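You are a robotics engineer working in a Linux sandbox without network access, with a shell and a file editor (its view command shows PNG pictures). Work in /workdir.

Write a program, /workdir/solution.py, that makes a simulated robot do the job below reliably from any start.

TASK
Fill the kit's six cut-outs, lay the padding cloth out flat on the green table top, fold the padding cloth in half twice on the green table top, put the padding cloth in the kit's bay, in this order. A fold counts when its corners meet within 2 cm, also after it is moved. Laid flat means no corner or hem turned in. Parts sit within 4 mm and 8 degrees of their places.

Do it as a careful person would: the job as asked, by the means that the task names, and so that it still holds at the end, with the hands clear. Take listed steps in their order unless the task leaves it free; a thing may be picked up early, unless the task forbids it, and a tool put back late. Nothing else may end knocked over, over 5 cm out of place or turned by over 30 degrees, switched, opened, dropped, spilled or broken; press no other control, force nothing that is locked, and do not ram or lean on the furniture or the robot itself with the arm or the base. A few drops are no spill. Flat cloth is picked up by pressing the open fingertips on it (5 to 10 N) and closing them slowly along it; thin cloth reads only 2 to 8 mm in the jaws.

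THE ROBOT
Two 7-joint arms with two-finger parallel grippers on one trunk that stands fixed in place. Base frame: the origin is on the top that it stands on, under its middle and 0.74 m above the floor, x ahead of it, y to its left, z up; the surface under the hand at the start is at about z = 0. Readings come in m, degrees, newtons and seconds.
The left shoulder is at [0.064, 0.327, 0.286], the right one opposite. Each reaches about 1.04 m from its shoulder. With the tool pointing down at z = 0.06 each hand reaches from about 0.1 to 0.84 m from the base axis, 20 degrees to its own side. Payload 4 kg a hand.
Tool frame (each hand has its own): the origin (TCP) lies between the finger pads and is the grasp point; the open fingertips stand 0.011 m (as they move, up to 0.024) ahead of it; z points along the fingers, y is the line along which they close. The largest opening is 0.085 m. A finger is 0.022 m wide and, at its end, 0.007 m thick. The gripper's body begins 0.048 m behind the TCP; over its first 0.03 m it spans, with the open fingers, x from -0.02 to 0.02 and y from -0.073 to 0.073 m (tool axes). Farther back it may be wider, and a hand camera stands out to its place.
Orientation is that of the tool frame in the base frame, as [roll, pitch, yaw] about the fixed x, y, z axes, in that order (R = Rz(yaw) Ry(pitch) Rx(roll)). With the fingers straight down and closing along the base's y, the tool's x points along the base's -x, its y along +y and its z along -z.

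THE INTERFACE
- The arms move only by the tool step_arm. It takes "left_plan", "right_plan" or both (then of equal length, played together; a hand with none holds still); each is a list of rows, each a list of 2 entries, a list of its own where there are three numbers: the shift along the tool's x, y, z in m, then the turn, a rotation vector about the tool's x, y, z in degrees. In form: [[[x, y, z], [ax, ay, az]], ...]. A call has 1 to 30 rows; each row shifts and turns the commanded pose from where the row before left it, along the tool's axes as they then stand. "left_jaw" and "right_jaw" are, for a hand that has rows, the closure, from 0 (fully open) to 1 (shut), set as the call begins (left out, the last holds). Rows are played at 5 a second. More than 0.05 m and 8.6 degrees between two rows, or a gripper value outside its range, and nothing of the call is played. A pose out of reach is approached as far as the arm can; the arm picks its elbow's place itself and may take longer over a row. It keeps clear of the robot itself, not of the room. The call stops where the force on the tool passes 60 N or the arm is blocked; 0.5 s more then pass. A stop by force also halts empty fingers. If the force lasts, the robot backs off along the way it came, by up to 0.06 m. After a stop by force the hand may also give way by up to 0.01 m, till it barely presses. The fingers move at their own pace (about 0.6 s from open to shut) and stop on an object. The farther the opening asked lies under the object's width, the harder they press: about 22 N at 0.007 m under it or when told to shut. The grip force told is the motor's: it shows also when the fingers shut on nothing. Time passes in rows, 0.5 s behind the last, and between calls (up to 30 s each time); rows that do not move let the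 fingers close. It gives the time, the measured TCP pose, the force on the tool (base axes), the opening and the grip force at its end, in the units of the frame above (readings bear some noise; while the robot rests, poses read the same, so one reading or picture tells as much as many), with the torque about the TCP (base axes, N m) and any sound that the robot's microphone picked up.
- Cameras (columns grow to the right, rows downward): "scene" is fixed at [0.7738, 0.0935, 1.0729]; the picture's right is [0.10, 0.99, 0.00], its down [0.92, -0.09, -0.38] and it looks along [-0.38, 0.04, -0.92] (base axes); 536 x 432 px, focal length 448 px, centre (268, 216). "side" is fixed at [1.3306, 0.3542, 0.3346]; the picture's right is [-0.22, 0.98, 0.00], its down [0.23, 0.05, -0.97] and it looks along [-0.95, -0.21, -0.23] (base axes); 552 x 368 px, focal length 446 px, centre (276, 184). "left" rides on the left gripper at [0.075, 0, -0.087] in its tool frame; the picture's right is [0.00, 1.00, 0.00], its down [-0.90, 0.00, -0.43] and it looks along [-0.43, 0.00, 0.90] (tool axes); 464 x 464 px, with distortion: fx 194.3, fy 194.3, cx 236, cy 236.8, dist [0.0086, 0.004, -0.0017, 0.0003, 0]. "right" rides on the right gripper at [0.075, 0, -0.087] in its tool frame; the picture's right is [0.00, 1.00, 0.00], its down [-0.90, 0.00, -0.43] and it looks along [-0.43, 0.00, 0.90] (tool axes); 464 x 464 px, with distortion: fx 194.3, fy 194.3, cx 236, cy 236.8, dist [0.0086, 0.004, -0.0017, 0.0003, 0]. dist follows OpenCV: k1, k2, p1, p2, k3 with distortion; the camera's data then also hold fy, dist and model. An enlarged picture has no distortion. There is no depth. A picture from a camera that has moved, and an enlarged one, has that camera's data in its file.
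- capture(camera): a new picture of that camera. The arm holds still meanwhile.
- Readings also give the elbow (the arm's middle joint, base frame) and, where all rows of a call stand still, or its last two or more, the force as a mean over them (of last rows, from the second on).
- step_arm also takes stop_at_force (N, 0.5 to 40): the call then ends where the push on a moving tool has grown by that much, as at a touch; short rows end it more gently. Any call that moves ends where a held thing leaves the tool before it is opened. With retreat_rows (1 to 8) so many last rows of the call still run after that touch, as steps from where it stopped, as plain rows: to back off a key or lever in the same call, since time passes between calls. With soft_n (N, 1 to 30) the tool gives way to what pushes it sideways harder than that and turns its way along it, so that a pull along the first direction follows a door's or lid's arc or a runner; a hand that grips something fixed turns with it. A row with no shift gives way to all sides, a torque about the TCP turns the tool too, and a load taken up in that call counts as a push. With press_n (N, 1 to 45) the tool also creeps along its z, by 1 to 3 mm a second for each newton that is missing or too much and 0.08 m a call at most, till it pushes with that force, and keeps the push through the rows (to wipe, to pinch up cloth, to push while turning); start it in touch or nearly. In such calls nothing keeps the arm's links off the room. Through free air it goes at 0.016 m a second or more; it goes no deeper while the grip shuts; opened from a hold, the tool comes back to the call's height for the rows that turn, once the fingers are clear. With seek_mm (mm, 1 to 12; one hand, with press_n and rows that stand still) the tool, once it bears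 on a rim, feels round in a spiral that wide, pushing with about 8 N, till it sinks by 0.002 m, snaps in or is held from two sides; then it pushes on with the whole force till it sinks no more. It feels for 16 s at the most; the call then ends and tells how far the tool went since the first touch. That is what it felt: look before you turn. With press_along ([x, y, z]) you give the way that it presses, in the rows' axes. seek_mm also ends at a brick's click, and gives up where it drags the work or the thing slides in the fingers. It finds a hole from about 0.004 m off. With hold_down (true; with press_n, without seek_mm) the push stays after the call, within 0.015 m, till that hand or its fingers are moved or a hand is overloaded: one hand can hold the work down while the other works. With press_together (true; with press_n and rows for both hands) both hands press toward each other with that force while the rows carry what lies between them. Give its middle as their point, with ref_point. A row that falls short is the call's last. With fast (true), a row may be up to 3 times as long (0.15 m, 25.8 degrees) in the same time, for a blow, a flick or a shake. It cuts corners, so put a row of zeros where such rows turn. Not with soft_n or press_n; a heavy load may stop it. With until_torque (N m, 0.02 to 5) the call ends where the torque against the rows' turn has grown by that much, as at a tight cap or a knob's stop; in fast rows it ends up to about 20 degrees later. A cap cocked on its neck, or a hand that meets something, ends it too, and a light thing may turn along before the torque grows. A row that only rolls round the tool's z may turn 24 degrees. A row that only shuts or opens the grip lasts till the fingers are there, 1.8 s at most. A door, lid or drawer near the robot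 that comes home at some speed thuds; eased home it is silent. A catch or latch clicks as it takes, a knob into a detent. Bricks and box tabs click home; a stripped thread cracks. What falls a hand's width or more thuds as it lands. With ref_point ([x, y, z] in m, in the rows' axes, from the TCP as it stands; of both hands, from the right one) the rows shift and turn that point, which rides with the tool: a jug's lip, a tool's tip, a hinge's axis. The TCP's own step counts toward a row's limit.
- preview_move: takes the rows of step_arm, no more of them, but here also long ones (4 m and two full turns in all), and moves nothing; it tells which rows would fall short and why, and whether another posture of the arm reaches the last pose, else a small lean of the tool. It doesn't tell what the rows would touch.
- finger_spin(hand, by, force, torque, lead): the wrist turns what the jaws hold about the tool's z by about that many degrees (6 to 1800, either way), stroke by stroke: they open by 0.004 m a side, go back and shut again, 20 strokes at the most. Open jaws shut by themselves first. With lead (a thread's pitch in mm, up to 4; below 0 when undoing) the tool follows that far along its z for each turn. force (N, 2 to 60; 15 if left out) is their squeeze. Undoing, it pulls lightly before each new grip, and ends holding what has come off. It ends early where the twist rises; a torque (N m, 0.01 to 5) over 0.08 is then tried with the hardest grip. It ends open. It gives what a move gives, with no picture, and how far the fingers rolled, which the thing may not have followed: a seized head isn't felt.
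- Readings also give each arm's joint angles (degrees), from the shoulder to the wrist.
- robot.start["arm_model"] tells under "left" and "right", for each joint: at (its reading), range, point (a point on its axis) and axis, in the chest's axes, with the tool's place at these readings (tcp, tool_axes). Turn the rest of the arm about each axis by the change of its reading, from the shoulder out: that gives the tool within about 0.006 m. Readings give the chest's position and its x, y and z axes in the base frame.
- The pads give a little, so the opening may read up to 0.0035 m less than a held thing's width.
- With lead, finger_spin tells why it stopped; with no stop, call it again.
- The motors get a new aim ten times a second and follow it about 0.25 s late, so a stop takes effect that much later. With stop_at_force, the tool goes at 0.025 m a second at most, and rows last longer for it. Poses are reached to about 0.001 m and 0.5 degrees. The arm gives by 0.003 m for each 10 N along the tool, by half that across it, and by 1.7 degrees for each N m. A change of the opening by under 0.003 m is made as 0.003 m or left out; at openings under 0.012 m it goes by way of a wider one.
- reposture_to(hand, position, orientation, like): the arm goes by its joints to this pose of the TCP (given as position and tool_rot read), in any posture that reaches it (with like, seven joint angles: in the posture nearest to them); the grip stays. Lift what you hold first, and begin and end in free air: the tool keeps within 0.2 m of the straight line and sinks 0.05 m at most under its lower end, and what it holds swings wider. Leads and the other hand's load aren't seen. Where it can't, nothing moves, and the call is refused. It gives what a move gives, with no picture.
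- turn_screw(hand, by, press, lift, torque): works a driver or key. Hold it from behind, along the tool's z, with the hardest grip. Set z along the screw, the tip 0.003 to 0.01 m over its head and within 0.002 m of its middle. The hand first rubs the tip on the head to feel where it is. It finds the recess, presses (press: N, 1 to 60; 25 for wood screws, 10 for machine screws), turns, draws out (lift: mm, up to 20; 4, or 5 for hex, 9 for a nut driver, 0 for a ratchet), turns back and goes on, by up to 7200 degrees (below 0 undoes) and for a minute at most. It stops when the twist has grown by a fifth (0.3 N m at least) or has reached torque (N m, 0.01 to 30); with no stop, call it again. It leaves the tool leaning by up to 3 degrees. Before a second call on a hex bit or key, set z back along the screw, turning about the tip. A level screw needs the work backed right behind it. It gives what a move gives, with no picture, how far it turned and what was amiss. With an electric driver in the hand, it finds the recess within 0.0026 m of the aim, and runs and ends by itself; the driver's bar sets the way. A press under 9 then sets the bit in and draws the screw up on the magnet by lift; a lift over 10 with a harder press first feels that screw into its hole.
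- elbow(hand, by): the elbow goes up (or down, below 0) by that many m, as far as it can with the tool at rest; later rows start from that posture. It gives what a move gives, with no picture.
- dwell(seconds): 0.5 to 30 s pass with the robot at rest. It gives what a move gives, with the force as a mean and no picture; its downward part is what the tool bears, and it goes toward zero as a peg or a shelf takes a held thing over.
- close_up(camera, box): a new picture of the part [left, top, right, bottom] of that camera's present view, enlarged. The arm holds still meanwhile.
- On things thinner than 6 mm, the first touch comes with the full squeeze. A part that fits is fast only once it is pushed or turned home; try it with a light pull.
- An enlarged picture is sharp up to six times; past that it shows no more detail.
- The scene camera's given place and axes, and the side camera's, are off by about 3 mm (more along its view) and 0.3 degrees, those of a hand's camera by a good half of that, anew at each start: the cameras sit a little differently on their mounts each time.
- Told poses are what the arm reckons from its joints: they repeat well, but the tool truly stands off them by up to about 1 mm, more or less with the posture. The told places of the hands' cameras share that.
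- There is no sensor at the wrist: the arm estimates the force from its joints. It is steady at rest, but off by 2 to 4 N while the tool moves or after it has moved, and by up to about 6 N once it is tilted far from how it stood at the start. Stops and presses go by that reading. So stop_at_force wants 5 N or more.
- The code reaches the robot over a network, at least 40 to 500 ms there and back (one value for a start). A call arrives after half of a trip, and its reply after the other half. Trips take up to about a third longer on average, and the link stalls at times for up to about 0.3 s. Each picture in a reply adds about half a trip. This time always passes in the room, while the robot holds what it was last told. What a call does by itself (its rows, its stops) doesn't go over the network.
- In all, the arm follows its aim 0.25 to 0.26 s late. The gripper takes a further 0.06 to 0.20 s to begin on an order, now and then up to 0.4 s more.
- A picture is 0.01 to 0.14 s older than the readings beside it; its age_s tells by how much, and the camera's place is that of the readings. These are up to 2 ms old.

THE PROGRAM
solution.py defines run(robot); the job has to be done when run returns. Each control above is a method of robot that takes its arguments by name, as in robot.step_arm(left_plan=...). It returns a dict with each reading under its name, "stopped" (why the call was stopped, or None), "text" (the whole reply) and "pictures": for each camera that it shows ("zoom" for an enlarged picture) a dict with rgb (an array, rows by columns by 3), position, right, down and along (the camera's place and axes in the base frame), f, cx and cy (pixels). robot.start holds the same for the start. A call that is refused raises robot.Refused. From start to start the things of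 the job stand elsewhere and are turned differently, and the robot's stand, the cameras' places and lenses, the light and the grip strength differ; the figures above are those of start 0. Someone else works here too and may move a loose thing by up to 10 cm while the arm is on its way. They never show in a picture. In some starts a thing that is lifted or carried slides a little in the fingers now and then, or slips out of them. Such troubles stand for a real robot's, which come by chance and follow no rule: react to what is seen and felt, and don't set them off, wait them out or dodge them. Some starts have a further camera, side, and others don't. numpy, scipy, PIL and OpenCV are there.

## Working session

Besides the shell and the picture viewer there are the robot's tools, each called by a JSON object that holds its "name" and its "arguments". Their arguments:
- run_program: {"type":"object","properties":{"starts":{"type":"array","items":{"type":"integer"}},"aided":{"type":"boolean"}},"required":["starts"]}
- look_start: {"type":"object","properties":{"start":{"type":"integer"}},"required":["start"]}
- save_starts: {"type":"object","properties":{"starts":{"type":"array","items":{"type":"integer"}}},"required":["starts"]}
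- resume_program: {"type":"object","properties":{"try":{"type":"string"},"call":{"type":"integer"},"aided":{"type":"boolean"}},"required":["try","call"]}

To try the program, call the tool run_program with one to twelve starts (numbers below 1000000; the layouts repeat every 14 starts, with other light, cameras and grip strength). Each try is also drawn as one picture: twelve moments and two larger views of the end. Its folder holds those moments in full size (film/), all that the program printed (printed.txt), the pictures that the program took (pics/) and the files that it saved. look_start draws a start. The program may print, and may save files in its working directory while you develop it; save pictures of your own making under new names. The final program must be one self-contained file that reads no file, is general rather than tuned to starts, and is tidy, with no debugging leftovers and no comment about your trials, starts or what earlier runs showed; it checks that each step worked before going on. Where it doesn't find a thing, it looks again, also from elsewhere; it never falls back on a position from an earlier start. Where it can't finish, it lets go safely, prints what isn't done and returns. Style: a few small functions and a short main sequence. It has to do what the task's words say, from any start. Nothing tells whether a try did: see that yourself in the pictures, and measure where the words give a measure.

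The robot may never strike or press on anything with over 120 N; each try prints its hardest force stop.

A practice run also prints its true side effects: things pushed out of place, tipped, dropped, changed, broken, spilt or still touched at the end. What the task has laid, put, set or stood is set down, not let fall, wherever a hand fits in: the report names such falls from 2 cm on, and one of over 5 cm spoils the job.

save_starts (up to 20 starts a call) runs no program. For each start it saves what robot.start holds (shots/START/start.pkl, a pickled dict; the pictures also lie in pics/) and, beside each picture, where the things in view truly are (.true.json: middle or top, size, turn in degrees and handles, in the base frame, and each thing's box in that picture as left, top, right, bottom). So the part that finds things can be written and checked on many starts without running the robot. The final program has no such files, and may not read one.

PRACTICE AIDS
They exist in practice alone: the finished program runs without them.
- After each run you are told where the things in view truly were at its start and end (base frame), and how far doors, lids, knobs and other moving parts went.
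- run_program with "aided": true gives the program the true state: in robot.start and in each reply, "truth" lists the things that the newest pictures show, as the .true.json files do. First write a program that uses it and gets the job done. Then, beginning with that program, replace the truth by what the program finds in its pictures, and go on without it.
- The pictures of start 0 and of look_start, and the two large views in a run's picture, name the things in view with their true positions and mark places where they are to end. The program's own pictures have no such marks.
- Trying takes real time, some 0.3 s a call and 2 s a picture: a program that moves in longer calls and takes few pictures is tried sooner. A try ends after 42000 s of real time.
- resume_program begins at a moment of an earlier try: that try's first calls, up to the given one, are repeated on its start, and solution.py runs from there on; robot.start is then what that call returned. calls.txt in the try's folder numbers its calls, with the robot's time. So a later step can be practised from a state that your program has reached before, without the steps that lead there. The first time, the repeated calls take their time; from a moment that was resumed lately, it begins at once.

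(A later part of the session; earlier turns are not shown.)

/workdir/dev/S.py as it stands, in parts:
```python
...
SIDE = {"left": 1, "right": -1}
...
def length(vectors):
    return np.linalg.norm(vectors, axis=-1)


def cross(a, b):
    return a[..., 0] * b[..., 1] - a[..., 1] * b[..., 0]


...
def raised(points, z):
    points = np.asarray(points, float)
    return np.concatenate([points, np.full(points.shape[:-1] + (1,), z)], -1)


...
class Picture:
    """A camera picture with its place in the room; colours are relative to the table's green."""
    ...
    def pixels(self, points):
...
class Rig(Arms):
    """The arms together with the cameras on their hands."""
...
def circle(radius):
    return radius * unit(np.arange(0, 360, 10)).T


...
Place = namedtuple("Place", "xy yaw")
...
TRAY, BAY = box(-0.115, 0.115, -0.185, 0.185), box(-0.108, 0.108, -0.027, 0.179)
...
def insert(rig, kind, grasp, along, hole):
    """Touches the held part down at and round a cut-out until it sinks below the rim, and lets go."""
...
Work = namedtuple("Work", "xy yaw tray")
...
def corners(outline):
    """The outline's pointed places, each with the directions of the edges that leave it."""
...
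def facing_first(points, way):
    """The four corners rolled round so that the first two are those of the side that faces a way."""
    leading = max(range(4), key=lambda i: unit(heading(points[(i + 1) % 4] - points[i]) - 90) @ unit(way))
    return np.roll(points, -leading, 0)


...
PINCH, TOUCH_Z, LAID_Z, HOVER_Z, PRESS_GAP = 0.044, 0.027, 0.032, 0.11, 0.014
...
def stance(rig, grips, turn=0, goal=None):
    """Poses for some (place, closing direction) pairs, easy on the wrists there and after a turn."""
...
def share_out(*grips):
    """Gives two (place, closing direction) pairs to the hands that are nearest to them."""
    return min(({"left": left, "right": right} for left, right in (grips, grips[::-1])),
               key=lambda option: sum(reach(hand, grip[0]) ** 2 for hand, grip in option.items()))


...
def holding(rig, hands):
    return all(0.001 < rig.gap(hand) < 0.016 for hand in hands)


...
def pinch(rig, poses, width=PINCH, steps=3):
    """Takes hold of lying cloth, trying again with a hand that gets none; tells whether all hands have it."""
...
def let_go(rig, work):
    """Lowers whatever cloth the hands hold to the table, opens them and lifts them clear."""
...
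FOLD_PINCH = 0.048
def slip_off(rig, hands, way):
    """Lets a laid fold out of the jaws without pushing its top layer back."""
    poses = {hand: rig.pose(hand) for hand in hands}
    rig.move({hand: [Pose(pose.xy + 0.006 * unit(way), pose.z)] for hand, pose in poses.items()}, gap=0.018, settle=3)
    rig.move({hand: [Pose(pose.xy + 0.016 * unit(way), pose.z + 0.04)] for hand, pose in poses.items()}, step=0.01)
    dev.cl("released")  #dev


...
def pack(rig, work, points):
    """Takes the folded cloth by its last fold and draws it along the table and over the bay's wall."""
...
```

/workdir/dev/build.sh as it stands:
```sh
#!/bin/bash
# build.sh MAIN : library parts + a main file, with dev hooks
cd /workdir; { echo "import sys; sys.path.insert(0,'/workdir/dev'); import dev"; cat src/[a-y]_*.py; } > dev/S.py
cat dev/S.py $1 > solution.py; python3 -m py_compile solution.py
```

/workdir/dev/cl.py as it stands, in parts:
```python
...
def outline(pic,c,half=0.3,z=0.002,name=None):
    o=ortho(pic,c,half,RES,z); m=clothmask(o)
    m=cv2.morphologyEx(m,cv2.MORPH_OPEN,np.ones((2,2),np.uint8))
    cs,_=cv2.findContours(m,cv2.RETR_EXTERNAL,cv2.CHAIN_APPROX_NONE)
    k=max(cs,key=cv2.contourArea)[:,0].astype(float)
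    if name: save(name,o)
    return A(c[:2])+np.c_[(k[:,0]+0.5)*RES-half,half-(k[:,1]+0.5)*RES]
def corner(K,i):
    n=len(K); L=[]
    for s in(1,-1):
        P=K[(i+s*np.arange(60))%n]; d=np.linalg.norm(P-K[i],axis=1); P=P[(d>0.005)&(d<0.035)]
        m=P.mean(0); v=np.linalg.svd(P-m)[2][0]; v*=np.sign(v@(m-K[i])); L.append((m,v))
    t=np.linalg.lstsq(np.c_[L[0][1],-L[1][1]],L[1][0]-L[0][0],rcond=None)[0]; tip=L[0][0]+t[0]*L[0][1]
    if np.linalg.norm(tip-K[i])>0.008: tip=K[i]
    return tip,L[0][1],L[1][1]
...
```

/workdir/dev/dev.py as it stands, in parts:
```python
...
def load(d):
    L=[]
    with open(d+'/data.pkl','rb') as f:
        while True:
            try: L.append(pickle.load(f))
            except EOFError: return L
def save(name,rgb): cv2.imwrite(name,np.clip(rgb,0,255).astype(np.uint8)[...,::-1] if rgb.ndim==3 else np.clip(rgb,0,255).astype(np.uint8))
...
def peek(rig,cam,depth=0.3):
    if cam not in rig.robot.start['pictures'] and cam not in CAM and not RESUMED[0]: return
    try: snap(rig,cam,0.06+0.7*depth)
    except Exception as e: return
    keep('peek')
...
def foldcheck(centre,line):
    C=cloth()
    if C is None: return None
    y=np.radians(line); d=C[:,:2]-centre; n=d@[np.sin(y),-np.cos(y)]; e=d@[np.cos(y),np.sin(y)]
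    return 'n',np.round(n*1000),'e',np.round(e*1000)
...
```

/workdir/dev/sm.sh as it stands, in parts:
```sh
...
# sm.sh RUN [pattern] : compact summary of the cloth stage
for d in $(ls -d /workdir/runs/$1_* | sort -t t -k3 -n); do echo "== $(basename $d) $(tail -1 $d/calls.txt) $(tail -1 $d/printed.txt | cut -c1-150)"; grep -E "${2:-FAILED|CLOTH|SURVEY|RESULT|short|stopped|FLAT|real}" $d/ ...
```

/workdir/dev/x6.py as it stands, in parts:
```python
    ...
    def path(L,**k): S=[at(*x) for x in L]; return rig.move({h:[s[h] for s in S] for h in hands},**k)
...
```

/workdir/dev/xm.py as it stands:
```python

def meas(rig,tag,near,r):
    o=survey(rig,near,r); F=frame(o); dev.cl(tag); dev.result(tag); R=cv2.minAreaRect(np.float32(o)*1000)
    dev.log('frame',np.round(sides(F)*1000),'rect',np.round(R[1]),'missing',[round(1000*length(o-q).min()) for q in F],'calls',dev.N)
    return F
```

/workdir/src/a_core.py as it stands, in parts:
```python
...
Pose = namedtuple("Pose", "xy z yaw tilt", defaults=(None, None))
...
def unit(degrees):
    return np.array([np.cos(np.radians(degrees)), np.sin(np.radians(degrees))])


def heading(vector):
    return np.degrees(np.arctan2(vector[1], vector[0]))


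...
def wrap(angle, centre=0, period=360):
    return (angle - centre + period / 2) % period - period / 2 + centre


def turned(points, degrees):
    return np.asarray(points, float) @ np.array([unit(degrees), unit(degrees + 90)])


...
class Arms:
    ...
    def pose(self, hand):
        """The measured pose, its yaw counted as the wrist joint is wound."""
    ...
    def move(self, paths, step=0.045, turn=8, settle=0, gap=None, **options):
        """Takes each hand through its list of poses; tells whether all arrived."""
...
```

View /workdir/dev/m1.png

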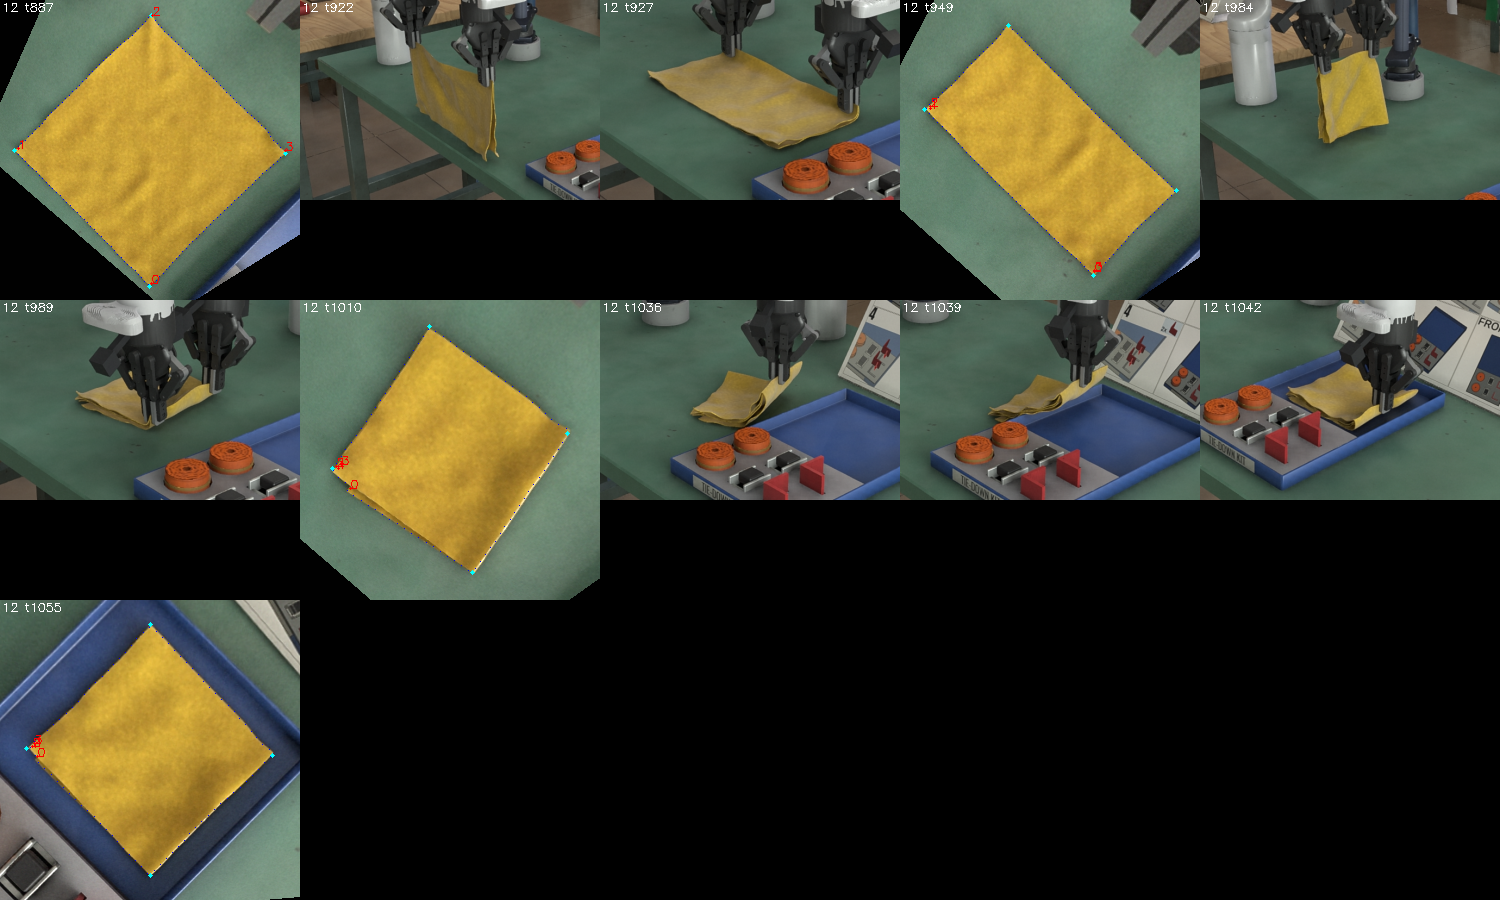

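```bash
cd /workdir && for s in 3 13; do echo == $s; awk '/CLOTH/{f=1} f' runs/063_start$s/log.txt | grep -E "SURVEY|frame|stretched|brushed|survey area|hem cost|^ *[0-9]+ hem |FAILED" | sed -E 's/ +/ /g; s/sides.*//' | cut -c1-170 | head -48; done; ROW=1 python3 dev/vw.py 9 200 cloth '063_start3@0:18' '063_start13@0:18'
```

```text
== 3
 421 # SURVEY 0 area 0.22 (325 -204 4) (312 -101 1) (286 -21 1) (169 -121 2) open 0.22 top 0.062 
 421 hem cost inf
 459 # SURVEY 1 area 0.21 (326 -204 4) (312 -101 1) (286 -22 1) (159 -115 1) open 0.22 top 0.062 
 459 hem cost inf
 619 # SURVEY 2 area 0.51 (243 219 22) (433 36 1) (283 -209 1) (352 -10 2) open 0.52 top 0.031 
 619 hem cost inf
 746 # SURVEY 3 area 0.53 (233 -170 15) (416 69 4) (258 260 3) (461 35 17) open 0.55 top 0.022 
 746 hem cost 1.143
 746 hem [0.4698 0.0383] [0.2594 0.2661] 92.77 77.04 c3@9mm c2@6mm way 0 turn -41.96
 813 # SURVEY 4 area 0.96 (172 -143 9) (219 152 1) (497 142 1) (479 -154 23) open 0.95 top 0.023 
 813 frame [304. 299. 314. 316.] [437. 435.] hems [275. 276. 312. 314.] missing [27. 6. 18. 1.]
 828 # brushed (206 -160 11) (231 135 1) (514 116 1) (510 -187 18) open 0.92 top 0.018 
 849 # survey area 0.87 (230 -192 11) (252 104 1) (536 89 1) (531 -206 18) open 0.94 top 0.018 
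 849 frame [269. 310. 321. 295.] [423. 420.] hems [186. 285. 310. 317.] missing [82. 5. 21. 5.]
 849 hem cost 1.674
 849 hem [0.2543 0.122 ] [ 0.2297 -0.1857] 124.3 88.77 c1@18mm c0@6mm way 180 turn 2.518
 896 # SURVEY 5 area 0.85 (222 -184 10) (248 96 1) (535 92 1) (521 -210 18) open 0.92 top 0.018 
 896 frame [275. 305. 306. 294.] [412. 422.] hems [192. 288. 294. 315.] missing [78. 5. 14. 13.]
 896 hem cost 1.631
 896 hem [0.5335 0.0919] [0.2425 0.1141] 102.1 101.8 c2@1mm c1@18mm way 0 turn -85.95
 960 # SURVEY 6 area 0.94 (185 154 7) (474 131 1) (496 -146 1) (190 -155 17) open 0.93 top 0.017 
 960 frame [302. 301. 311. 306.] [431. 432.] hems [266. 300. 311. 307.] missing [19. 18. 3. 1.]
 977 # brushed (185 154 7) (474 131 1) (495 -153 1) (190 -155 17) open 0.94 top 0.017 
 998 # survey area 0.94 (185 154 7) (474 131 1) (495 -153 1) (190 -155 17) open 0.94 top 0.017 
 998 frame [303. 300. 312. 307.] [432. 432.] hems [262. 301. 312. 309.] missing [23. 18. 2. 2.]
 998 hem cost 0.8255
 998 hem [0.1923 0.1575] [ 0.1847 -0.1599] 91.42 82.34 c0@8mm c3@7mm way 180 turn 1.055
 1036 FAILED the cloth could not be laid out flat
== 13
 390 # SURVEY 0 area 0.17 (484 -185 5) (497 -83 1) (475 17 1) (378 -87 1) open 0.2 top 0.074 
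 390 hem cost inf
 570 # SURVEY 1 area 0.31 (415 14 1) (384 76 1) (407 -89 1) (372 -209 1) open 0.32 top 0.036 
 570 hem cost 2.867
 749 # SURVEY 2 area 0.51 (483 8 8) (252 -157 9) (445 83 12) (295 219 7) open 0.51 top 0.031 
 749 hem cost 1.427
 749 hem [0.4847 0.0094] [0.3019 0.228 ] 92.26 86.41 c0@2mm c3@11mm way 0 turn -39.62
 813 # SURVEY 3 area 1.00 (507 -140 10) (193 -125 1) (215 185 1) (511 167 13) open 0.98 top 0.02 
 813 frame [312. 312. 316. 315.] [443. 445.] hems [304. 300. 311. 313.] missing [11. 7. 6. 6.]
 831 # stretched 26 (507 -140 10) (193 -125 1) (211 185 1) (521 169 1) open 1 top 0.01 
 850 # survey area 1.00 (507 -140 10) (193 -125 1) (211 185 1) (521 169 1) open 1 top 0.01 
 850 frame [314. 318. 315. 312.] [442. 449.] hems [311. 311. 310. 284.] missing [25. 4. 3. 5.]
 866 # brushed (507 -140 10) (193 -125 1) (211 185 1) (521 169 2) open 1 top 0.01 
 885 # survey area 1.00 (507 -140 10) (193 -125 1) (211 185 1) (521 169 2) open 1 top 0.01 
 885 frame [314. 318. 316. 313.] [443. 449.] hems [313. 311. 310. 285.] missing [24. 4. 3. 5.]
 885 hem cost 0.8109
 885 hem [0.2116 0.1888] [ 0.1888 -0.1274] 91.72 81.82 c2@3mm c1@4mm way 180 turn 3.599
 951 # SURVEY 4 area 0.99 (508 -159 11) (210 -122 1) (202 138 1) (510 152 4) open 0.97 top 0.015 
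 951 frame [318. 317. 313. 312.] [445. 446.] hems [287. 314. 280. 310.] missing [30. 6. 10. 24.]
 968 # brushed (508 -159 11) (210 -122 1) (202 138 1) (510 152 4) open 0.97 top 0.015 
 990 # survey area 0.99 (508 -159 11) (210 -122 1) (202 138 1) (510 152 4) open 0.97 top 0.015 
 990 frame [318. 317. 313. 312.] [446. 444.] hems [279. 314. 280. 305.] missing [38. 5. 11. 23.]
 990 hem cost 1.347
 990 hem [0.5181 0.1557] [0.1997 0.1483] 85.39 94.07 c3@8mm c2@10mm way 180 turn 88.93
 1053 # SURVEY 5 area 0.99 (513 138 10) (461 -151 1) (185 -147 1) (211 143 1) open 0.97 top 0.015 
 1053 frame [316. 317. 312. 310.] [446. 442.] hems [307. 312. 294. 286.] missing [24. 4. 15. 5.]
 1070 # brushed (520 87 10) (497 -192 1) (230 -166 1) (230 123 1) open 0.86 top 0.015 
 1090 # survey area 0.67 (527 65 10) (385 -84 1) (236 -164 1) (232 132 1) open 0.67 top 0.04 
 1090 hem cost 2.393
 1090 hem [0.2229 0.1328] [ 0.2349 -0.1643] 118.6 86.03 c3@9mm c2@1mm way 180 turn -2.543
 1153 # SURVEY 6 area 0.98 (512 154 10) (462 -124 1) (198 -116 8) (211 147 1) open 0.96 top 0.017 
 1153 frame [313. 320. 311. 304.] [438. 445.] hems [315. 316. 282. 274.] missing [30. 6. 15. 14.]
 1171 # brushed (512 154 10) (465 -128 3) (198 -116 8) (211 147 1) open 0.97 top 0.017 
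 1193 # survey area 0.98 (512 154 10) (465 -128 3) (198 -116 8) (211 147 1) open 0.97 top 0.017 
 1193 frame [317. 318. 310. 306.] [442. 443.] hems [319. 316. 282. 274.] missing [32. 4. 16. 12.]
 1193 hem cost 2.058
 1193 hem [ 0.501 -0.1217] [0.5175 0.1579] 134.5 88.95 c1@36mm c0@6mm way 0 turn 2.484
 1240 FAILED the cloth could not be laid out flat
```

View /workdir/dev/m1.png

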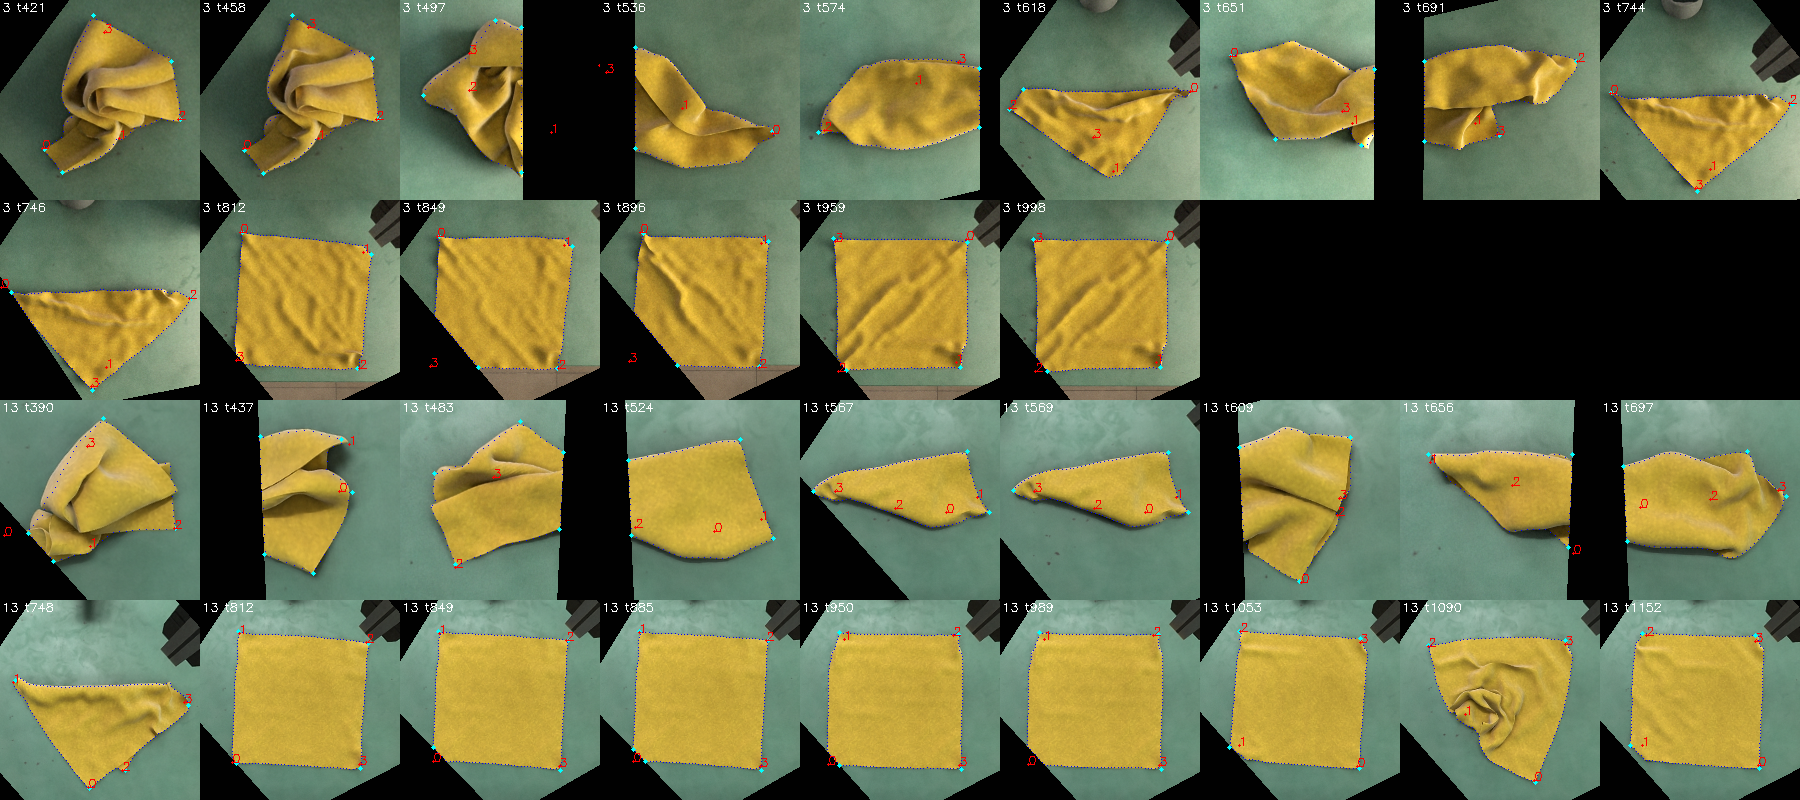

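```bash
cd /workdir && for s in 4 8; do echo == $s; awk '/CLOTH/{f=1} f' runs/063_start$s/log.txt | grep -E "SURVEY|take|trailing|hem cost|^ *[0-9]+ hem |FAILED|hang" | sed -E 's/ +/ /g; s/open.*//; s/\([-0-9]+ [-0-9]+ /(/g' | cut -c1-130 | head -42; done; ROW=1 python3 dev/vw.py 10 180 cloth '063_start4@0:20' '063_start8@0:20'; python3 - <<'EOF'
import pickle,glob,numpy as np
for d in sorted(glob.glob('/workdir/shots/*/start.pkl'))[:10]:
    s=pickle.load(open(d,'rb')); p=s['pictures']['left']; print(d.split('/')[-2],p['f'],p['cx'],p['cy'],p['rgb'].shape,np.round(np.array(p['position'])-s['left_position'],3),np.round(p['along'],2))
EOF
```

```text
== 4
 283 # SURVEY 0 area 0.22 (6) (1) (1) (1) 
 283 hem cost inf
 283 take left [ 0.2374 -0.1246] 148.6 c2@28mm
 305 # hang (26) (162) (418) (158) 
 314 trailing [ 0.3645 -0.0287] 82.25 0.3275 c0@2mm [51.09 -31.17]
 342 # hang (431) (165) (36) (205) 
 349 trailing [0.3604 0.2279] 79.5 0.3666 c2@1mm [56.64 -22.86]
 369 # hang (296) (156) (243) (246) 
 392 # SURVEY 1 area 0.36 (20) (1) (1) (5) 
 392 hem cost 2.121
 396 take right [0.2858 0.2132] 286.8 c2@29mm
 422 # hang (51) (229) (425) (137) 
 430 trailing [0.3366 0.135 ] 67.72 0.2766 c0@1mm [-14.4 -82.12]
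 464 # hang (441) (191) (73) (176) 
 472 trailing [ 0.3416 -0.0244] 78.26 0.3237 c2@38mm [15.56 -62.7]
 502 # hang (99) (275) (427) (224) 
 509 trailing [0.2695 0.182 ] 113.3 0.3347 c0@19mm [46.54 -66.77]
 546 # SURVEY 2 area 0.45 (16) (12) (16) (1) 
 546 hem cost 3.245
 546 hem [ 0.365 -0.1746] [0.4855 0.0667] 41.26 94.48 c2@38mm c1@5mm way 45 turn 73.23
 573 # hang (17) (307) (286) (99) 
 599 # SURVEY 3 area 0.31 (10) (16) (40) (1) 
 599 hem cost 4.602
 599 take left [ 0.2874 -0.0399] 120.2 c3@26mm
 620 # hang (170) (49) (163) (386) 
 629 trailing [0.4549 0.0259] 91.21 0.2902 c1@4mm [18.35 -72.87]
 657 # hang (193) (387) (202) (51) 
 665 trailing [0.2869 0.1628] 95.05 0.3108 c3@67mm [45.82 -49.23]
 699 # hang (277) (138) (233) (385) 
 708 trailing [ 0.3298 -0.0111] 86 0.3098 c1@2mm [51.62 -34.38]
 750 # SURVEY 4 area 0.39 (1) (5) (1) (1) 
 750 hem cost 1.87
 750 hem [ 0.3326 -0.0132] [0.4635 0.2447] 83.09 105.1 c1@3mm c0@47mm way 45 turn 71.72
 780 # hang (262) (279) (32) (73) 
 810 # SURVEY 5 area 0.89 (1) (1) (11) (1) 
 847 hem cost 6.507
 853 take right [0.2762 0.0517] 200.3 c2@11mm
 879 # hang (45) (178) (439) (180) 
 887 trailing [0.3804 0.1486] 56.51 0.2903 c0@2mm [8.663 -47.84]
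 921 # hang (427) (233) (165) (193) 
 930 trailing [0.3994 0.0132] 120 0.2872 c2@56mm [92.55 -27.47]
 960 # hang (70) (178) (422) (214) 
== 8
 315 # SURVEY 0 area 0.19 (6) (1) (12) (1) 
 315 hem cost inf
 315 take left [ 0.1736 -0.0924] 198.3 c2@29mm
 347 # hang (198) (330) (426) (207) 
 357 trailing [0.3 0.1] 87.24 0.2055 c0@3mm [69.59 -17.65]
 393 # hang (409) (178) (48) (176) 
 402 trailing [0.4386 0.1813] 84.88 0.3334 c2@17mm [7.169 -77.71]
 440 # hang (103) (156) (409) (261) 
 449 trailing [ 0.2756 -0.0395] 71.82 0.3484 c0@4mm [9.234 -62.59]
 498 # SURVEY 1 area 0.33 (22) (1) (1) (1) 
 498 hem cost 3.649
 504 take right [0.369 0.3076] 258.3 c2@20mm
 536 # hang (33) (158) (431) (157) 
 546 trailing [0.4138 0.1408] 66.2 0.2868 c0@6mm [5.639 -60.56]
 584 # hang (437) (183) (50) (229) 
 594 trailing [ 0.4194 -0.0077] 113.3 0.3115 c2@74mm [56.33 -56.95]
 627 # hang (177) (328) (318) (186) 
 635 trailing [0.422 0.1103] 106.1 0.26 c0@10mm [60.22 -45.85]
 681 # SURVEY 2 area 0.25 (11) (7) (7) (1) 
 681 hem cost 3.478
 681 take left [ 0.3555 -0.14 ] 78.86 c2@8mm
 712 # hang (182) (366) (342) (192) 
 721 trailing [0.483 0.1684] 87.35 0.1817 c0@115mm [72.57 -14.79]
 760 # hang (369) (159) (144) (307) 
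 769 trailing [0.3444 0.1409] 58.4 0.2817 c2@13mm [61.43 3.031]
 807 # hang (62) (203) (405) (192) 
 817 trailing [ 0.3421 -0.056 ] 68.9 0.3545 c0@14mm [40.33 -28.57]
 845 # hang (266) (128) (265) (233) 
 873 # SURVEY 3 area 0.44 (1) (20) (1) (1) 
 873 hem cost 4.86
 873 take left [ 0.2655 -0.1777] 80.97 c0@28mm
 905 # hang (419) (193) (35) (172) 
 914 trailing [ 0.3021 -0.0167] 25.73 0.3199 c2@2mm [21.94 -3.788]
 955 # hang (65) (232) (433) (196) 
 964 trailing [0.3758 0.2061] 98.06 0.347 c0@50mm [32.39 -65.67]
 1001 # hang (394) (172) (74) (260) 
 1010 trailing [ 0.3771 -0.0062] 95.11 0.3067 c2@61mm [77.43 -17.68]
 1059 # SURVEY 4 area 0.31 (2) (5) (2) (2) 
 1059 hem cost 3.011
 1059 take left [0.3535 0.0159] 129.5 c2@35mm
 1085 # hang (80) (268) (424) (218) 
 1094 trailing [0.3952 0.0628] 84.1 0.2385 c0@43mm [79.18 -4.927]
0 194.3 236.0 236.8 (464, 464, 3) [-0.075  0.001  0.087] [ 0.43 -0.   -0.9 ]
1 194.3 236.0 236.8 (464, 464, 3) [-0.075 -0.     0.087] [ 0.43 -0.   -0.9 ]
10 194.3 236.0 236.8 (464, 464, 3) [-0.075  0.001  0.087] [ 0.43 -0.   -0.9 ]
1001 194.3 236.0 236.8 (464, 464, 3) [-0.074  0.     0.087] [ 0.43  0.   -0.9 ]
11 194.3 236.0 236.8 (464, 464, 3) [-0.074  0.     0.087] [ 0.43  0.   -0.9 ]
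12 194.3 236.0 236.8 (464, 464, 3) [-0.075 -0.001  0.087] [ 0.43  0.   -0.9 ]
13 194.3 236.0 236.8 (464, 464, 3) [-0.075  0.001  0.087] [ 0.43  0.   -0.9 ]
14 194.3 236.0 236.8 (464, 464, 3) [-0.076 -0.001  0.087] [ 0.43  0.   -0.9 ]
15 194.3 236.0 236.8 (464, 464, 3) [-0.076  0.     0.087] [ 0.43  0.   -0.9 ]
16 194.3 236.0 236.8 (464, 464, 3) [-0.075 -0.001  0.087] [ 0.43  0.   -0.9 ]
```

View /workdir/dev/m1.png

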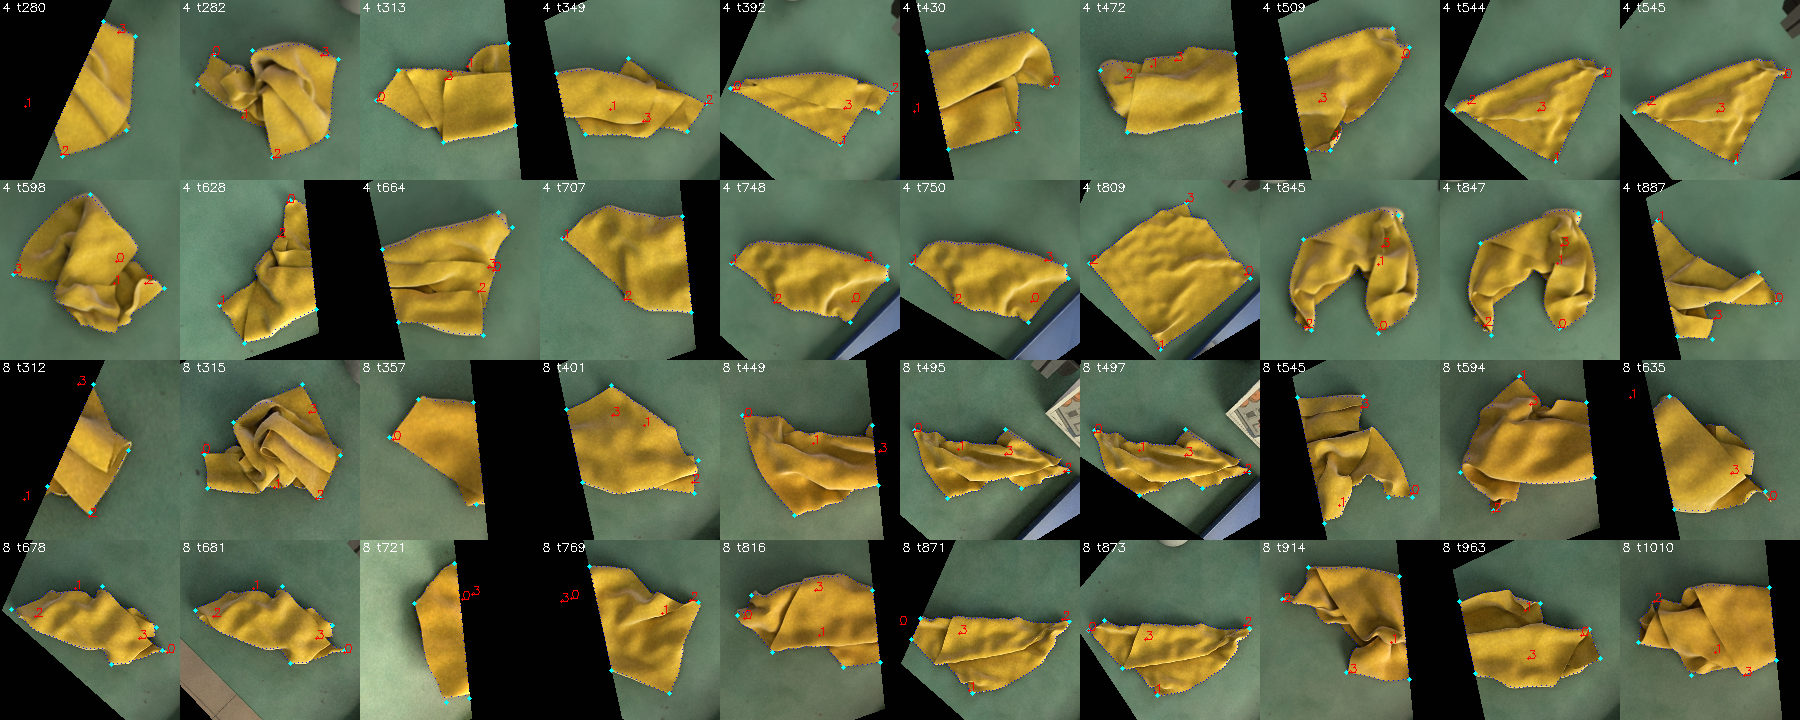

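```bash
cd /workdir && python3 -c "import mujoco" 2>&1 | tail -1; cat > dev/t14.py <<'EOF'
import sys; sys.path.insert(0,'/workdir/dev')
from S import *
import glob
def straight(outline,corner,way,tol=0.007):
    pts=outline[(corner.index+way*np.arange(0,160))%len(outline)]-corner.tip
    for k in range(12,160):
        if abs(cross(pts[:k],pts[k])).max()>tol*length(pts[k]) or length(pts[k])<length(pts[k-1]): break
    return length(pts[max(k-4,5)])
rows=[]
for d in sorted(glob.glob('/workdir/runs/063_*')):
    for r in dev.load(d):
        if r['tag']!='cloth' or r['outline'] is None: continue
        t=[t for t in r['truth'] if t['name']=='padding cloth']
        if not t or t[0]['lies_open']>0.75: continue
        C=np.array(t[0]['own_corners']); o=r['outline']; p=Picture(r['pic'])
        trail=abs(r['half']-0.22)<1e-6 and r['hand'] in SIDE and min(r['reading'][h+'_position'][2] for h in SIDE)<0.07
        ks=corners(o)
        if trail:
            h=min(SIDE,key=lambda h:r['reading'][h+'_position'][2]); held=np.array(r['reading'][h+'_position'][:2])
            ks=[max(ks,key=lambda k:length(k.tip-held))] if ks else []
        for k in ks:
            uv=p.pixels(raised(k.tip,0))
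            if uv.min()<8 or (uv>np.array(p.rgb.shape[:2][::-1])-8).any(): continue
            ls=sorted([straight(o,k,1),straight(o,k,-1)])
            rows.append((trail,length(C[:,:2]-k.tip).min(),k.angle,ls[0],ls[1],r['reading']['time']<450 and t[0]['lies_open']<0.27))
R=np.array(rows,float)
for name,m in(('trailing',R[:,0]==1),('survey',R[:,0]==0),('heap',(R[:,0]==0)&(R[:,5]==1))):
    A=R[m]; tr=A[:,1]<0.012; print(name,len(A),'true',tr.sum())
    for lo,hi in((20,60),(60,75),(75,83),(83,97),(97,105),(105,140)):
        a=(A[:,2]>=lo)&(A[:,2]<hi); print('  ang',lo,hi,'true',(a&tr).sum(),'false',(a&~tr).sum(),'| long>=.10 true',(a&tr&(A[:,4]>=.10)).sum(),'false',(a&~tr&(A[:,4]>=.10)).sum(),'| >=.13 true',(a&tr&(A[:,4]>=.13)).sum(),'false',(a&~tr&(A[:,4]>=.13)).sum())
    print('  long of true',np.percentile(A[tr,4],[10,25,50,75,90]),'short',np.percentile(A[tr,3],[10,25,50,75,90]))
EOF
python3 dev/t14.py
```

```text
trailing 70 true 41
  ang 20 60 true 11 false 3 | long>=.10 true 4 false 2 | >=.13 true 3 false 1
  ang 60 75 true 7 false 3 | long>=.10 true 4 false 1 | >=.13 true 1 false 1
  ang 75 83 true 5 false 2 | long>=.10 true 2 false 1 | >=.13 true 1 false 0
  ang 83 97 true 13 false 12 | long>=.10 true 7 false 7 | >=.13 true 4 false 2
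  ang 97 105 true 3 false 5 | long>=.10 true 2 false 2 | >=.13 true 1 false 0
  ang 105 140 true 2 false 4 | long>=.10 true 0 false 2 | >=.13 true 0 false 1
  long of true [0.0534 0.0724 0.0974 0.1298 0.1508] short [0.0325 0.0432 0.0606 0.0724 0.0836]
survey 387 true 156
  ang 20 60 true 22 false 13 | long>=.10 true 12 false 3 | >=.13 true 8 false 3
  ang 60 75 true 3 false 14 | long>=.10 true 1 false 7 | >=.13 true 1 false 3
  ang 75 83 true 13 false 10 | long>=.10 true 7 false 3 | >=.13 true 4 false 2
  ang 83 97 true 75 false 58 | long>=.10 true 47 false 46 | >=.13 true 43 false 38
  ang 97 105 true 21 false 34 | long>=.10 true 13 false 29 | >=.13 true 13 false 19
  ang 105 140 true 22 false 102 | long>=.10 true 13 false 62 | >=.13 true 13 false 25
  long of true [0.0511 0.0762 0.135  0.2248 0.2977] short [0.0266 0.0387 0.0544 0.115  0.1586]
heap 80 true 32
  ang 20 60 true 1 false 1 | long>=.10 true 1 false 1 | >=.13 true 0 false 1
  ang 60 75 true 1 false 1 | long>=.10 true 0 false 0 | >=.13 true 0 false 0
  ang 75 83 true 3 false 1 | long>=.10 true 0 false 0 | >=.13 true 0 false 0
  ang 83 97 true 21 false 10 | long>=.10 true 0 false 5 | >=.13 true 0 false 2
  ang 97 105 true 3 false 7 | long>=.10 true 0 false 6 | >=.13 true 0 false 1
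  ang 105 140 true 3 false 28 | long>=.10 true 0 false 19 | >=.13 true 0 false 0
  long of true [0.0438 0.0504 0.0757 0.0862 0.0975] short [0.0342 0.0381 0.0423 0.0473 0.0579]
```

```bash
cd /workdir && for s in 0 1 2 3 4 5 7 8 9 10 12 13; do python3 - $s <<'EOF'
import sys,re
L=open('/workdir/runs/063_start%s/log.txt'%sys.argv[1]).read().split('CLOTH')[1].split('FLAT')[0].splitlines(); o=[]
for l in L:
    if m:=re.search(r'SURVEY \d area (\S+)',l): o.append('| S'+m[1][1:])
    elif m:=re.search(r'take \w+ .* (c\d@\d+)',l): o.append('take '+m[1])
    elif m:=re.search(r'trailing \[.*?\] (\S+) (\S+) (c\d@\d+)',l): o.append('T%d:%s'%(float(m[2])*100,m[3]))
    elif m:=re.search(r'hem cost (\S+)',l): o.append('h'+m[1][:3])
    elif m:=re.search(r' hem \[.* (c\d@\d+)mm (c\d@\d+)',l): o.append('HEM %s %s'%(m[1],m[2]))
    elif '# laid' in l: o.append('LAY')
print(sys.argv[1],' '.join(o)[:420])
EOF
done
```

```text
0 | S.20 hinf take c0@36 | S.20 hinf take c3@11 T29:c1@1 T35:c3@40 LAY | S.62 h0.8 HEM c0@1 c3@2 LAY | S.96
1 | S.18 hinf take c2@30 T29:c0@6 T38:c2@3 LAY | S.55 h0.7 HEM c1@0 c2@3 LAY | S.99
2 | S.22 hinf take c0@30 T24:c2@10 T33:c0@2 T36:c2@12 LAY | S.48 h2.0 HEM c3@9 c0@7 LAY | S.96
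3 | S.22 hinf take c3@7 | S.21 hinf take c0@32 T22:c2@51 T30:c0@2 T39:c2@10 LAY | S.51 hinf take c2@29 T30:c0@2 T39:c2@2 LAY | S.53 h1.1 HEM c3@9 c2@6 LAY | S.96 h1.6 HEM c1@18 c0@6 | S.85 h1.6 HEM c2@1 c1@18 LAY | S.94 h0.8 HEM c0@8 c3@7 LAY
4 | S.22 hinf take c2@28 T32:c0@2 T36:c2@1 LAY | S.36 h2.1 take c2@29 T27:c0@1 T32:c2@38 T33:c0@19 | S.45 h3.2 HEM c2@38 c1@5 LAY | S.31 h4.6 take c3@26 T29:c1@4 T31:c3@67 T30:c1@2 | S.39 h1.8 HEM c1@3 c0@47 LAY | S.89 h6.5 take c2@11 T29:c0@2 T28:c2@56 T30:c0@16 | S.35 h2.8 take c2@34 T24:c0@10 T36:c2@9
5 | S.22 hinf take c3@77 | S.19 hinf take c3@61 T30:c2@1 T36:c0@7 LAY | S.47 h1.1 HEM c3@4 c0@31 LAY | S.86 h1.0 HEM c2@1 c3@4 LAY | S.91 h0.5 HEM c0@2 c1@3 LAY | S.91 h0.6 HEM c2@4 c3@4 LAY | S.93
7 | S.22 hinf take c0@29 T31:c2@15 T38:c0@1 LAY | S.44 h3.3 HEM c3@29 c0@4 LAY | S.95 h1.0 HEM c1@17 c2@7 LAY | S.00 h1.2 HEM c0@4 c1@15 LAY | S.98 h1.3 HEM c1@12 c2@1 LAY | S.01 h1.5 HEM c0@3 c1@9 LAY | S.96
8 | S.19 hinf take c2@29 T20:c0@3 T33:c2@17 T34:c0@4 | S.33 h3.6 take c2@20 T28:c0@6 T31:c2@74 T26:c0@10 | S.25 h3.4 take c2@8 T18:c0@115 T28:c2@13 T35:c0@14 LAY | S.44 h4.8 take c0@28 T31:c2@2 T34:c0@50 T30:c2@61 | S.31 h3.0 take c2@35 T23:c0@43 T27:c2@62 T34:c0@5 | S.34 h2.6 take c2@35 T22:c0@67 T31:c2@32 T33:c0@4 | S.30 h2.2 take c2@27 T27:c0@2 T38:c2@8 LAY
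9 | S.25 hinf take c2@29 T24:c0@2 T36:c2@2 LAY | S.48 h1.2 HEM c3@3 c2@1 LAY | S.00
10 | S.22 hinf take c2@91 T18:c0@1 T31:c2@129 T29:c1@3 | S.29 h1.5 take c2@35 T23:c1@94 T29:c2@2 T35:c0@9 LAY | S.49 h3.0 HEM c1@11 c2@1 LAY | S.85 h1.9 HEM c0@9 c1@0 LAY | S.91 h1.9 HEM c1@6 c2@2 LAY | S.92 h1.0 HEM c0@3 c1@13 LAY | S.96
12 | S.21 hinf take c0@38 T34:c2@1 T38:c0@30 LAY | S.46 h1.7 HEM c3@4 c0@29 LAY | S.26 hinf take c1@27 T32:c3@42 T33:c1@9 T34:c3@13 | S.43 h4.0 take c3@19 T34:c1@10 T38:c3@7 LAY | S.50 h1.2 HEM c0@2 c3@6 LAY | S.99
13 | S.17 hinf take c2@28 T20:c0@11 T26:c3@68 T31:c1@30 | S.31 h2.8 take c1@20 T27:c3@76 T31:c1@10 T36:c3@15 LAY | S.51 h1.4 HEM c0@2 c3@11 LAY | S.00 h0.8 HEM c2@3 c1@4 LAY | S.99 h1.3 HEM c3@8 c2@10 LAY | S.99 h2.3 HEM c3@9 c2@1 LAY | S.98 h2.0 HEM c1@36 c0@6 LAY
```

```bash
cd /workdir && python3 - <<'EOF'
import sys; sys.path.insert(0,'dev')
from S import *
L=[r for r in dev.load('runs/066_start12') if r['tag']=='peek']
T=[]
for r in L[2:6]:
    p=Picture(r['pic']); t=[t for t in r['truth'] if t['name']=='padding cloth'][0]; C=np.array(t['own_corners']); uv=p.pixels(C); c=uv.mean(0)
    im=np.asarray(r['pic']['rgb']); k=3.6; M=np.float32([[k,0,200-k*c[0]],[0,k,330-k*c[1]]]); o=cv2.warpAffine(im,M,(620,450),flags=cv2.INTER_CUBIC)
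    for i,q in enumerate(uv): q=tuple((M@np.r_[q,1]).astype(int).tolist()); cv2.circle(o,q,2,(255,0,0),-1); cv2.putText(o,str(i),q,0,0.5,(255,0,0),1)
    T.append(o)
dev.save('dev/m1.png',np.vstack([np.hstack(T[:2]),np.hstack(T[2:])]))
EOF
```

```text
(no output)
```

View /workdir/dev/m1.png

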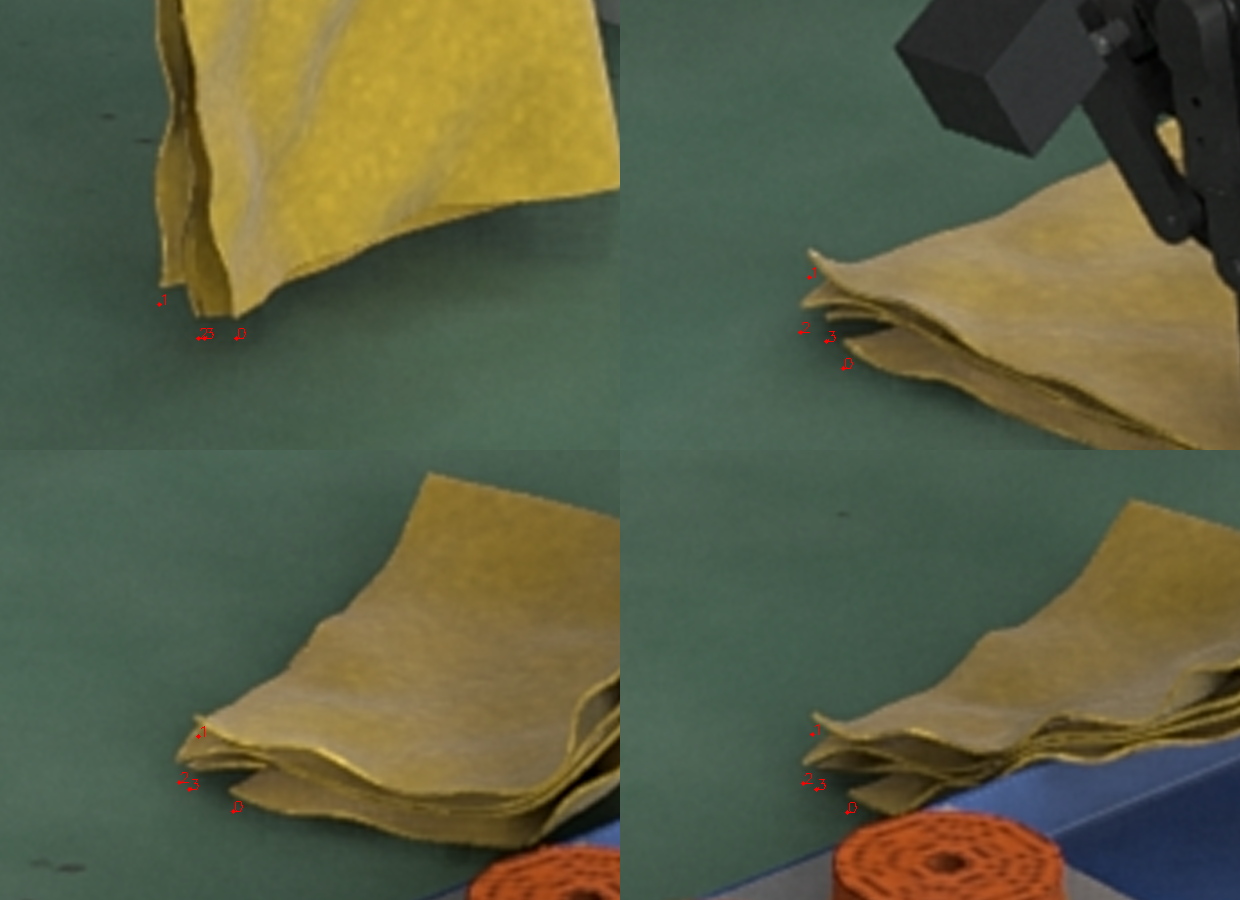

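```bash
cd /workdir && cat dev/xm.py > dev/x15.py; cat >> dev/x15.py <<'EOF'
def edge_lay(rig,hands,turn,edge,run,high):
    held={hand:rig.pose(hand) for hand in hands}
    centre,way=np.mean([pose.xy for pose in held.values()],0),unit(edge.yaw); start=edge.xy-0.03*way
    def through(stops,**options):
        paths={hand:[Pose(xy+turned(pose.xy-centre,turn*share),z,pose.yaw+turn*share) for xy,z,share in stops] for hand,pose in held.items()}
        rig.move(paths,**options); return holding(rig,hands)
    through([(centre,high,0)]+[(centre+(start-centre)*s,high,s) for s in (0.25,0.5,0.75,1)],step=0.02,settle=2); dev.cl('hang'); dev.peek(rig,'side',0.2)
    through([(start,0.05,1),(edge.xy+0.03*way,0.05,1)],step=0.015); dev.cl('edge'); dev.peek(rig,'side',0.15)
    through([(edge.xy+(run-0.03)*way,0.045,1),(edge.xy+run*way,LAID_Z,1)],step=0.015,settle=1); dev.cl('laid'); dev.peek(rig,'side',0.12)
    return True
def fold_e(rig,work,points,inset,edge,run,turn0):
    a,b,c,d=points
    centre,line=points.mean(0),heading(b+c-a-d)
    apart=(length(b+c-a-d)/4-inset)*unit(line)
    turn=wrap(edge.yaw+90-line,turn0,180)
    poses=stance(rig,share_out((centre+apart,line+90),(centre-apart,line+90)),turn,edge.xy)
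    dev.log('fold at',centre,line,turn,dev.foldcheck(centre,line))
    if pinch(rig,poses,FOLD_PINCH,6) and edge_lay(rig,SIDE,turn,edge,run,0.2): slip_off(rig,SIDE,edge.yaw)
    let_go(rig,work)
def run(robot):
    rig=Rig(robot); dev.RESUMED[0]=True; dev.YAW[0]=45
    tray=Place(np.array([0.594,0.311]),45); work=Work(dev.uv(0.3,-0.19),45,tray)
    F=meas(rig,'flat',work.xy,0.27)
    edge=Place(dev.uv(0.3,-0.409),135)
    fold_e(rig,work,facing_first(F,135),0.021,edge,0.23,0)
    F=meas(rig,'fold1',dev.uv(0.3,-0.26),0.24)
    fold_e(rig,work,facing_first(F,45),0.014,edge,0.27,-90)
    F=meas(rig,'fold2',dev.uv(0.3,-0.22),0.2)
    pack(rig,work,facing_first(F,45)); F=meas(rig,'bay',tray.xy+turned(BAY.mean(0),tray.yaw),0.2)
EOF
dev/build.sh dev/x15.py
```

```text
(no output)
```

{"name": "resume_program", "arguments": {"try": "063_start12", "call": 460, "aided": true}}

```text
start 12: the program ran to its end; ended at 1029 s after 82 calls; force stops 1, the hardest at 78 N; side effects: none; picture: runs/067_start12/film.png
truly, at the start (base frame, m): lashing coil middle [0.582, 0.028, 0.013], turned 34.0 degrees; small cam buckle middle [0.339, 0.238, 0.01], turned -117.0 degrees; edge guard middle [0.484, 0.169, 0.018], turned 58.0 degrees; lashing coil middle [0.416, 0.09, 0.013], turned 34.0 degrees; small cam buckle middle [0.384, -0.038, 0.01], turned 72.0 degrees; edge guard middle [0.272, 0.083, 0.018], turned -133.0 degrees; padding cloth middle [0.203, -0.084, 0.022], its own corners [[0.136, -0.167, 0.007], [0.233, -0.132, 0.001], [0.299, -0.092, 0.001], [0.157, -0.015, 0.001]], 21% lying open; green table top top [0.276, 0.163, 0.0], turned 45.0 degrees; kit's bay top [0.54, 0.365, 0.004], turned 45.0 degrees; leaflet middle [0.383, 0.561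, 0.133], turned 41.0 degrees; kit tray middle [0.594, 0.311, 0.012], turned 45.0 degrees
truly, at the end (base frame, m): lashing coil middle [0.647, 0.165, 0.029], turned 19.0 degrees; small cam buckle middle [0.698, 0.216, 0.026], turned 45.0 degrees; edge guard middle [0.746, 0.264, 0.034], turned 45.0 degrees; lashing coil middle [0.598, 0.214, 0.029], turned 19.0 degrees; small cam buckle middle [0.649, 0.265, 0.026], turned 45.0 degrees; edge guard middle [0.697, 0.311, 0.034], turned 45.0 degrees; padding cloth middle [0.489, 0.301, 0.012], its own corners [[0.656, 0.385, 0.005], [0.454, 0.169, 0.008], [0.372, 0.158, 0.001], [0.569, 0.245, 0.018]], 49% lying open; green table top top [0.276, 0.163, 0.0], turned 45.0 degrees; kit's bay top [0.54, 0.365, 0.004], turned 45.0 degrees; leaflet middle [0.383, 0.561, 0.133], turned 41.0 degrees; kit tray middle [0.594, 0.311, 0.012], turned 45.0 degrees
```

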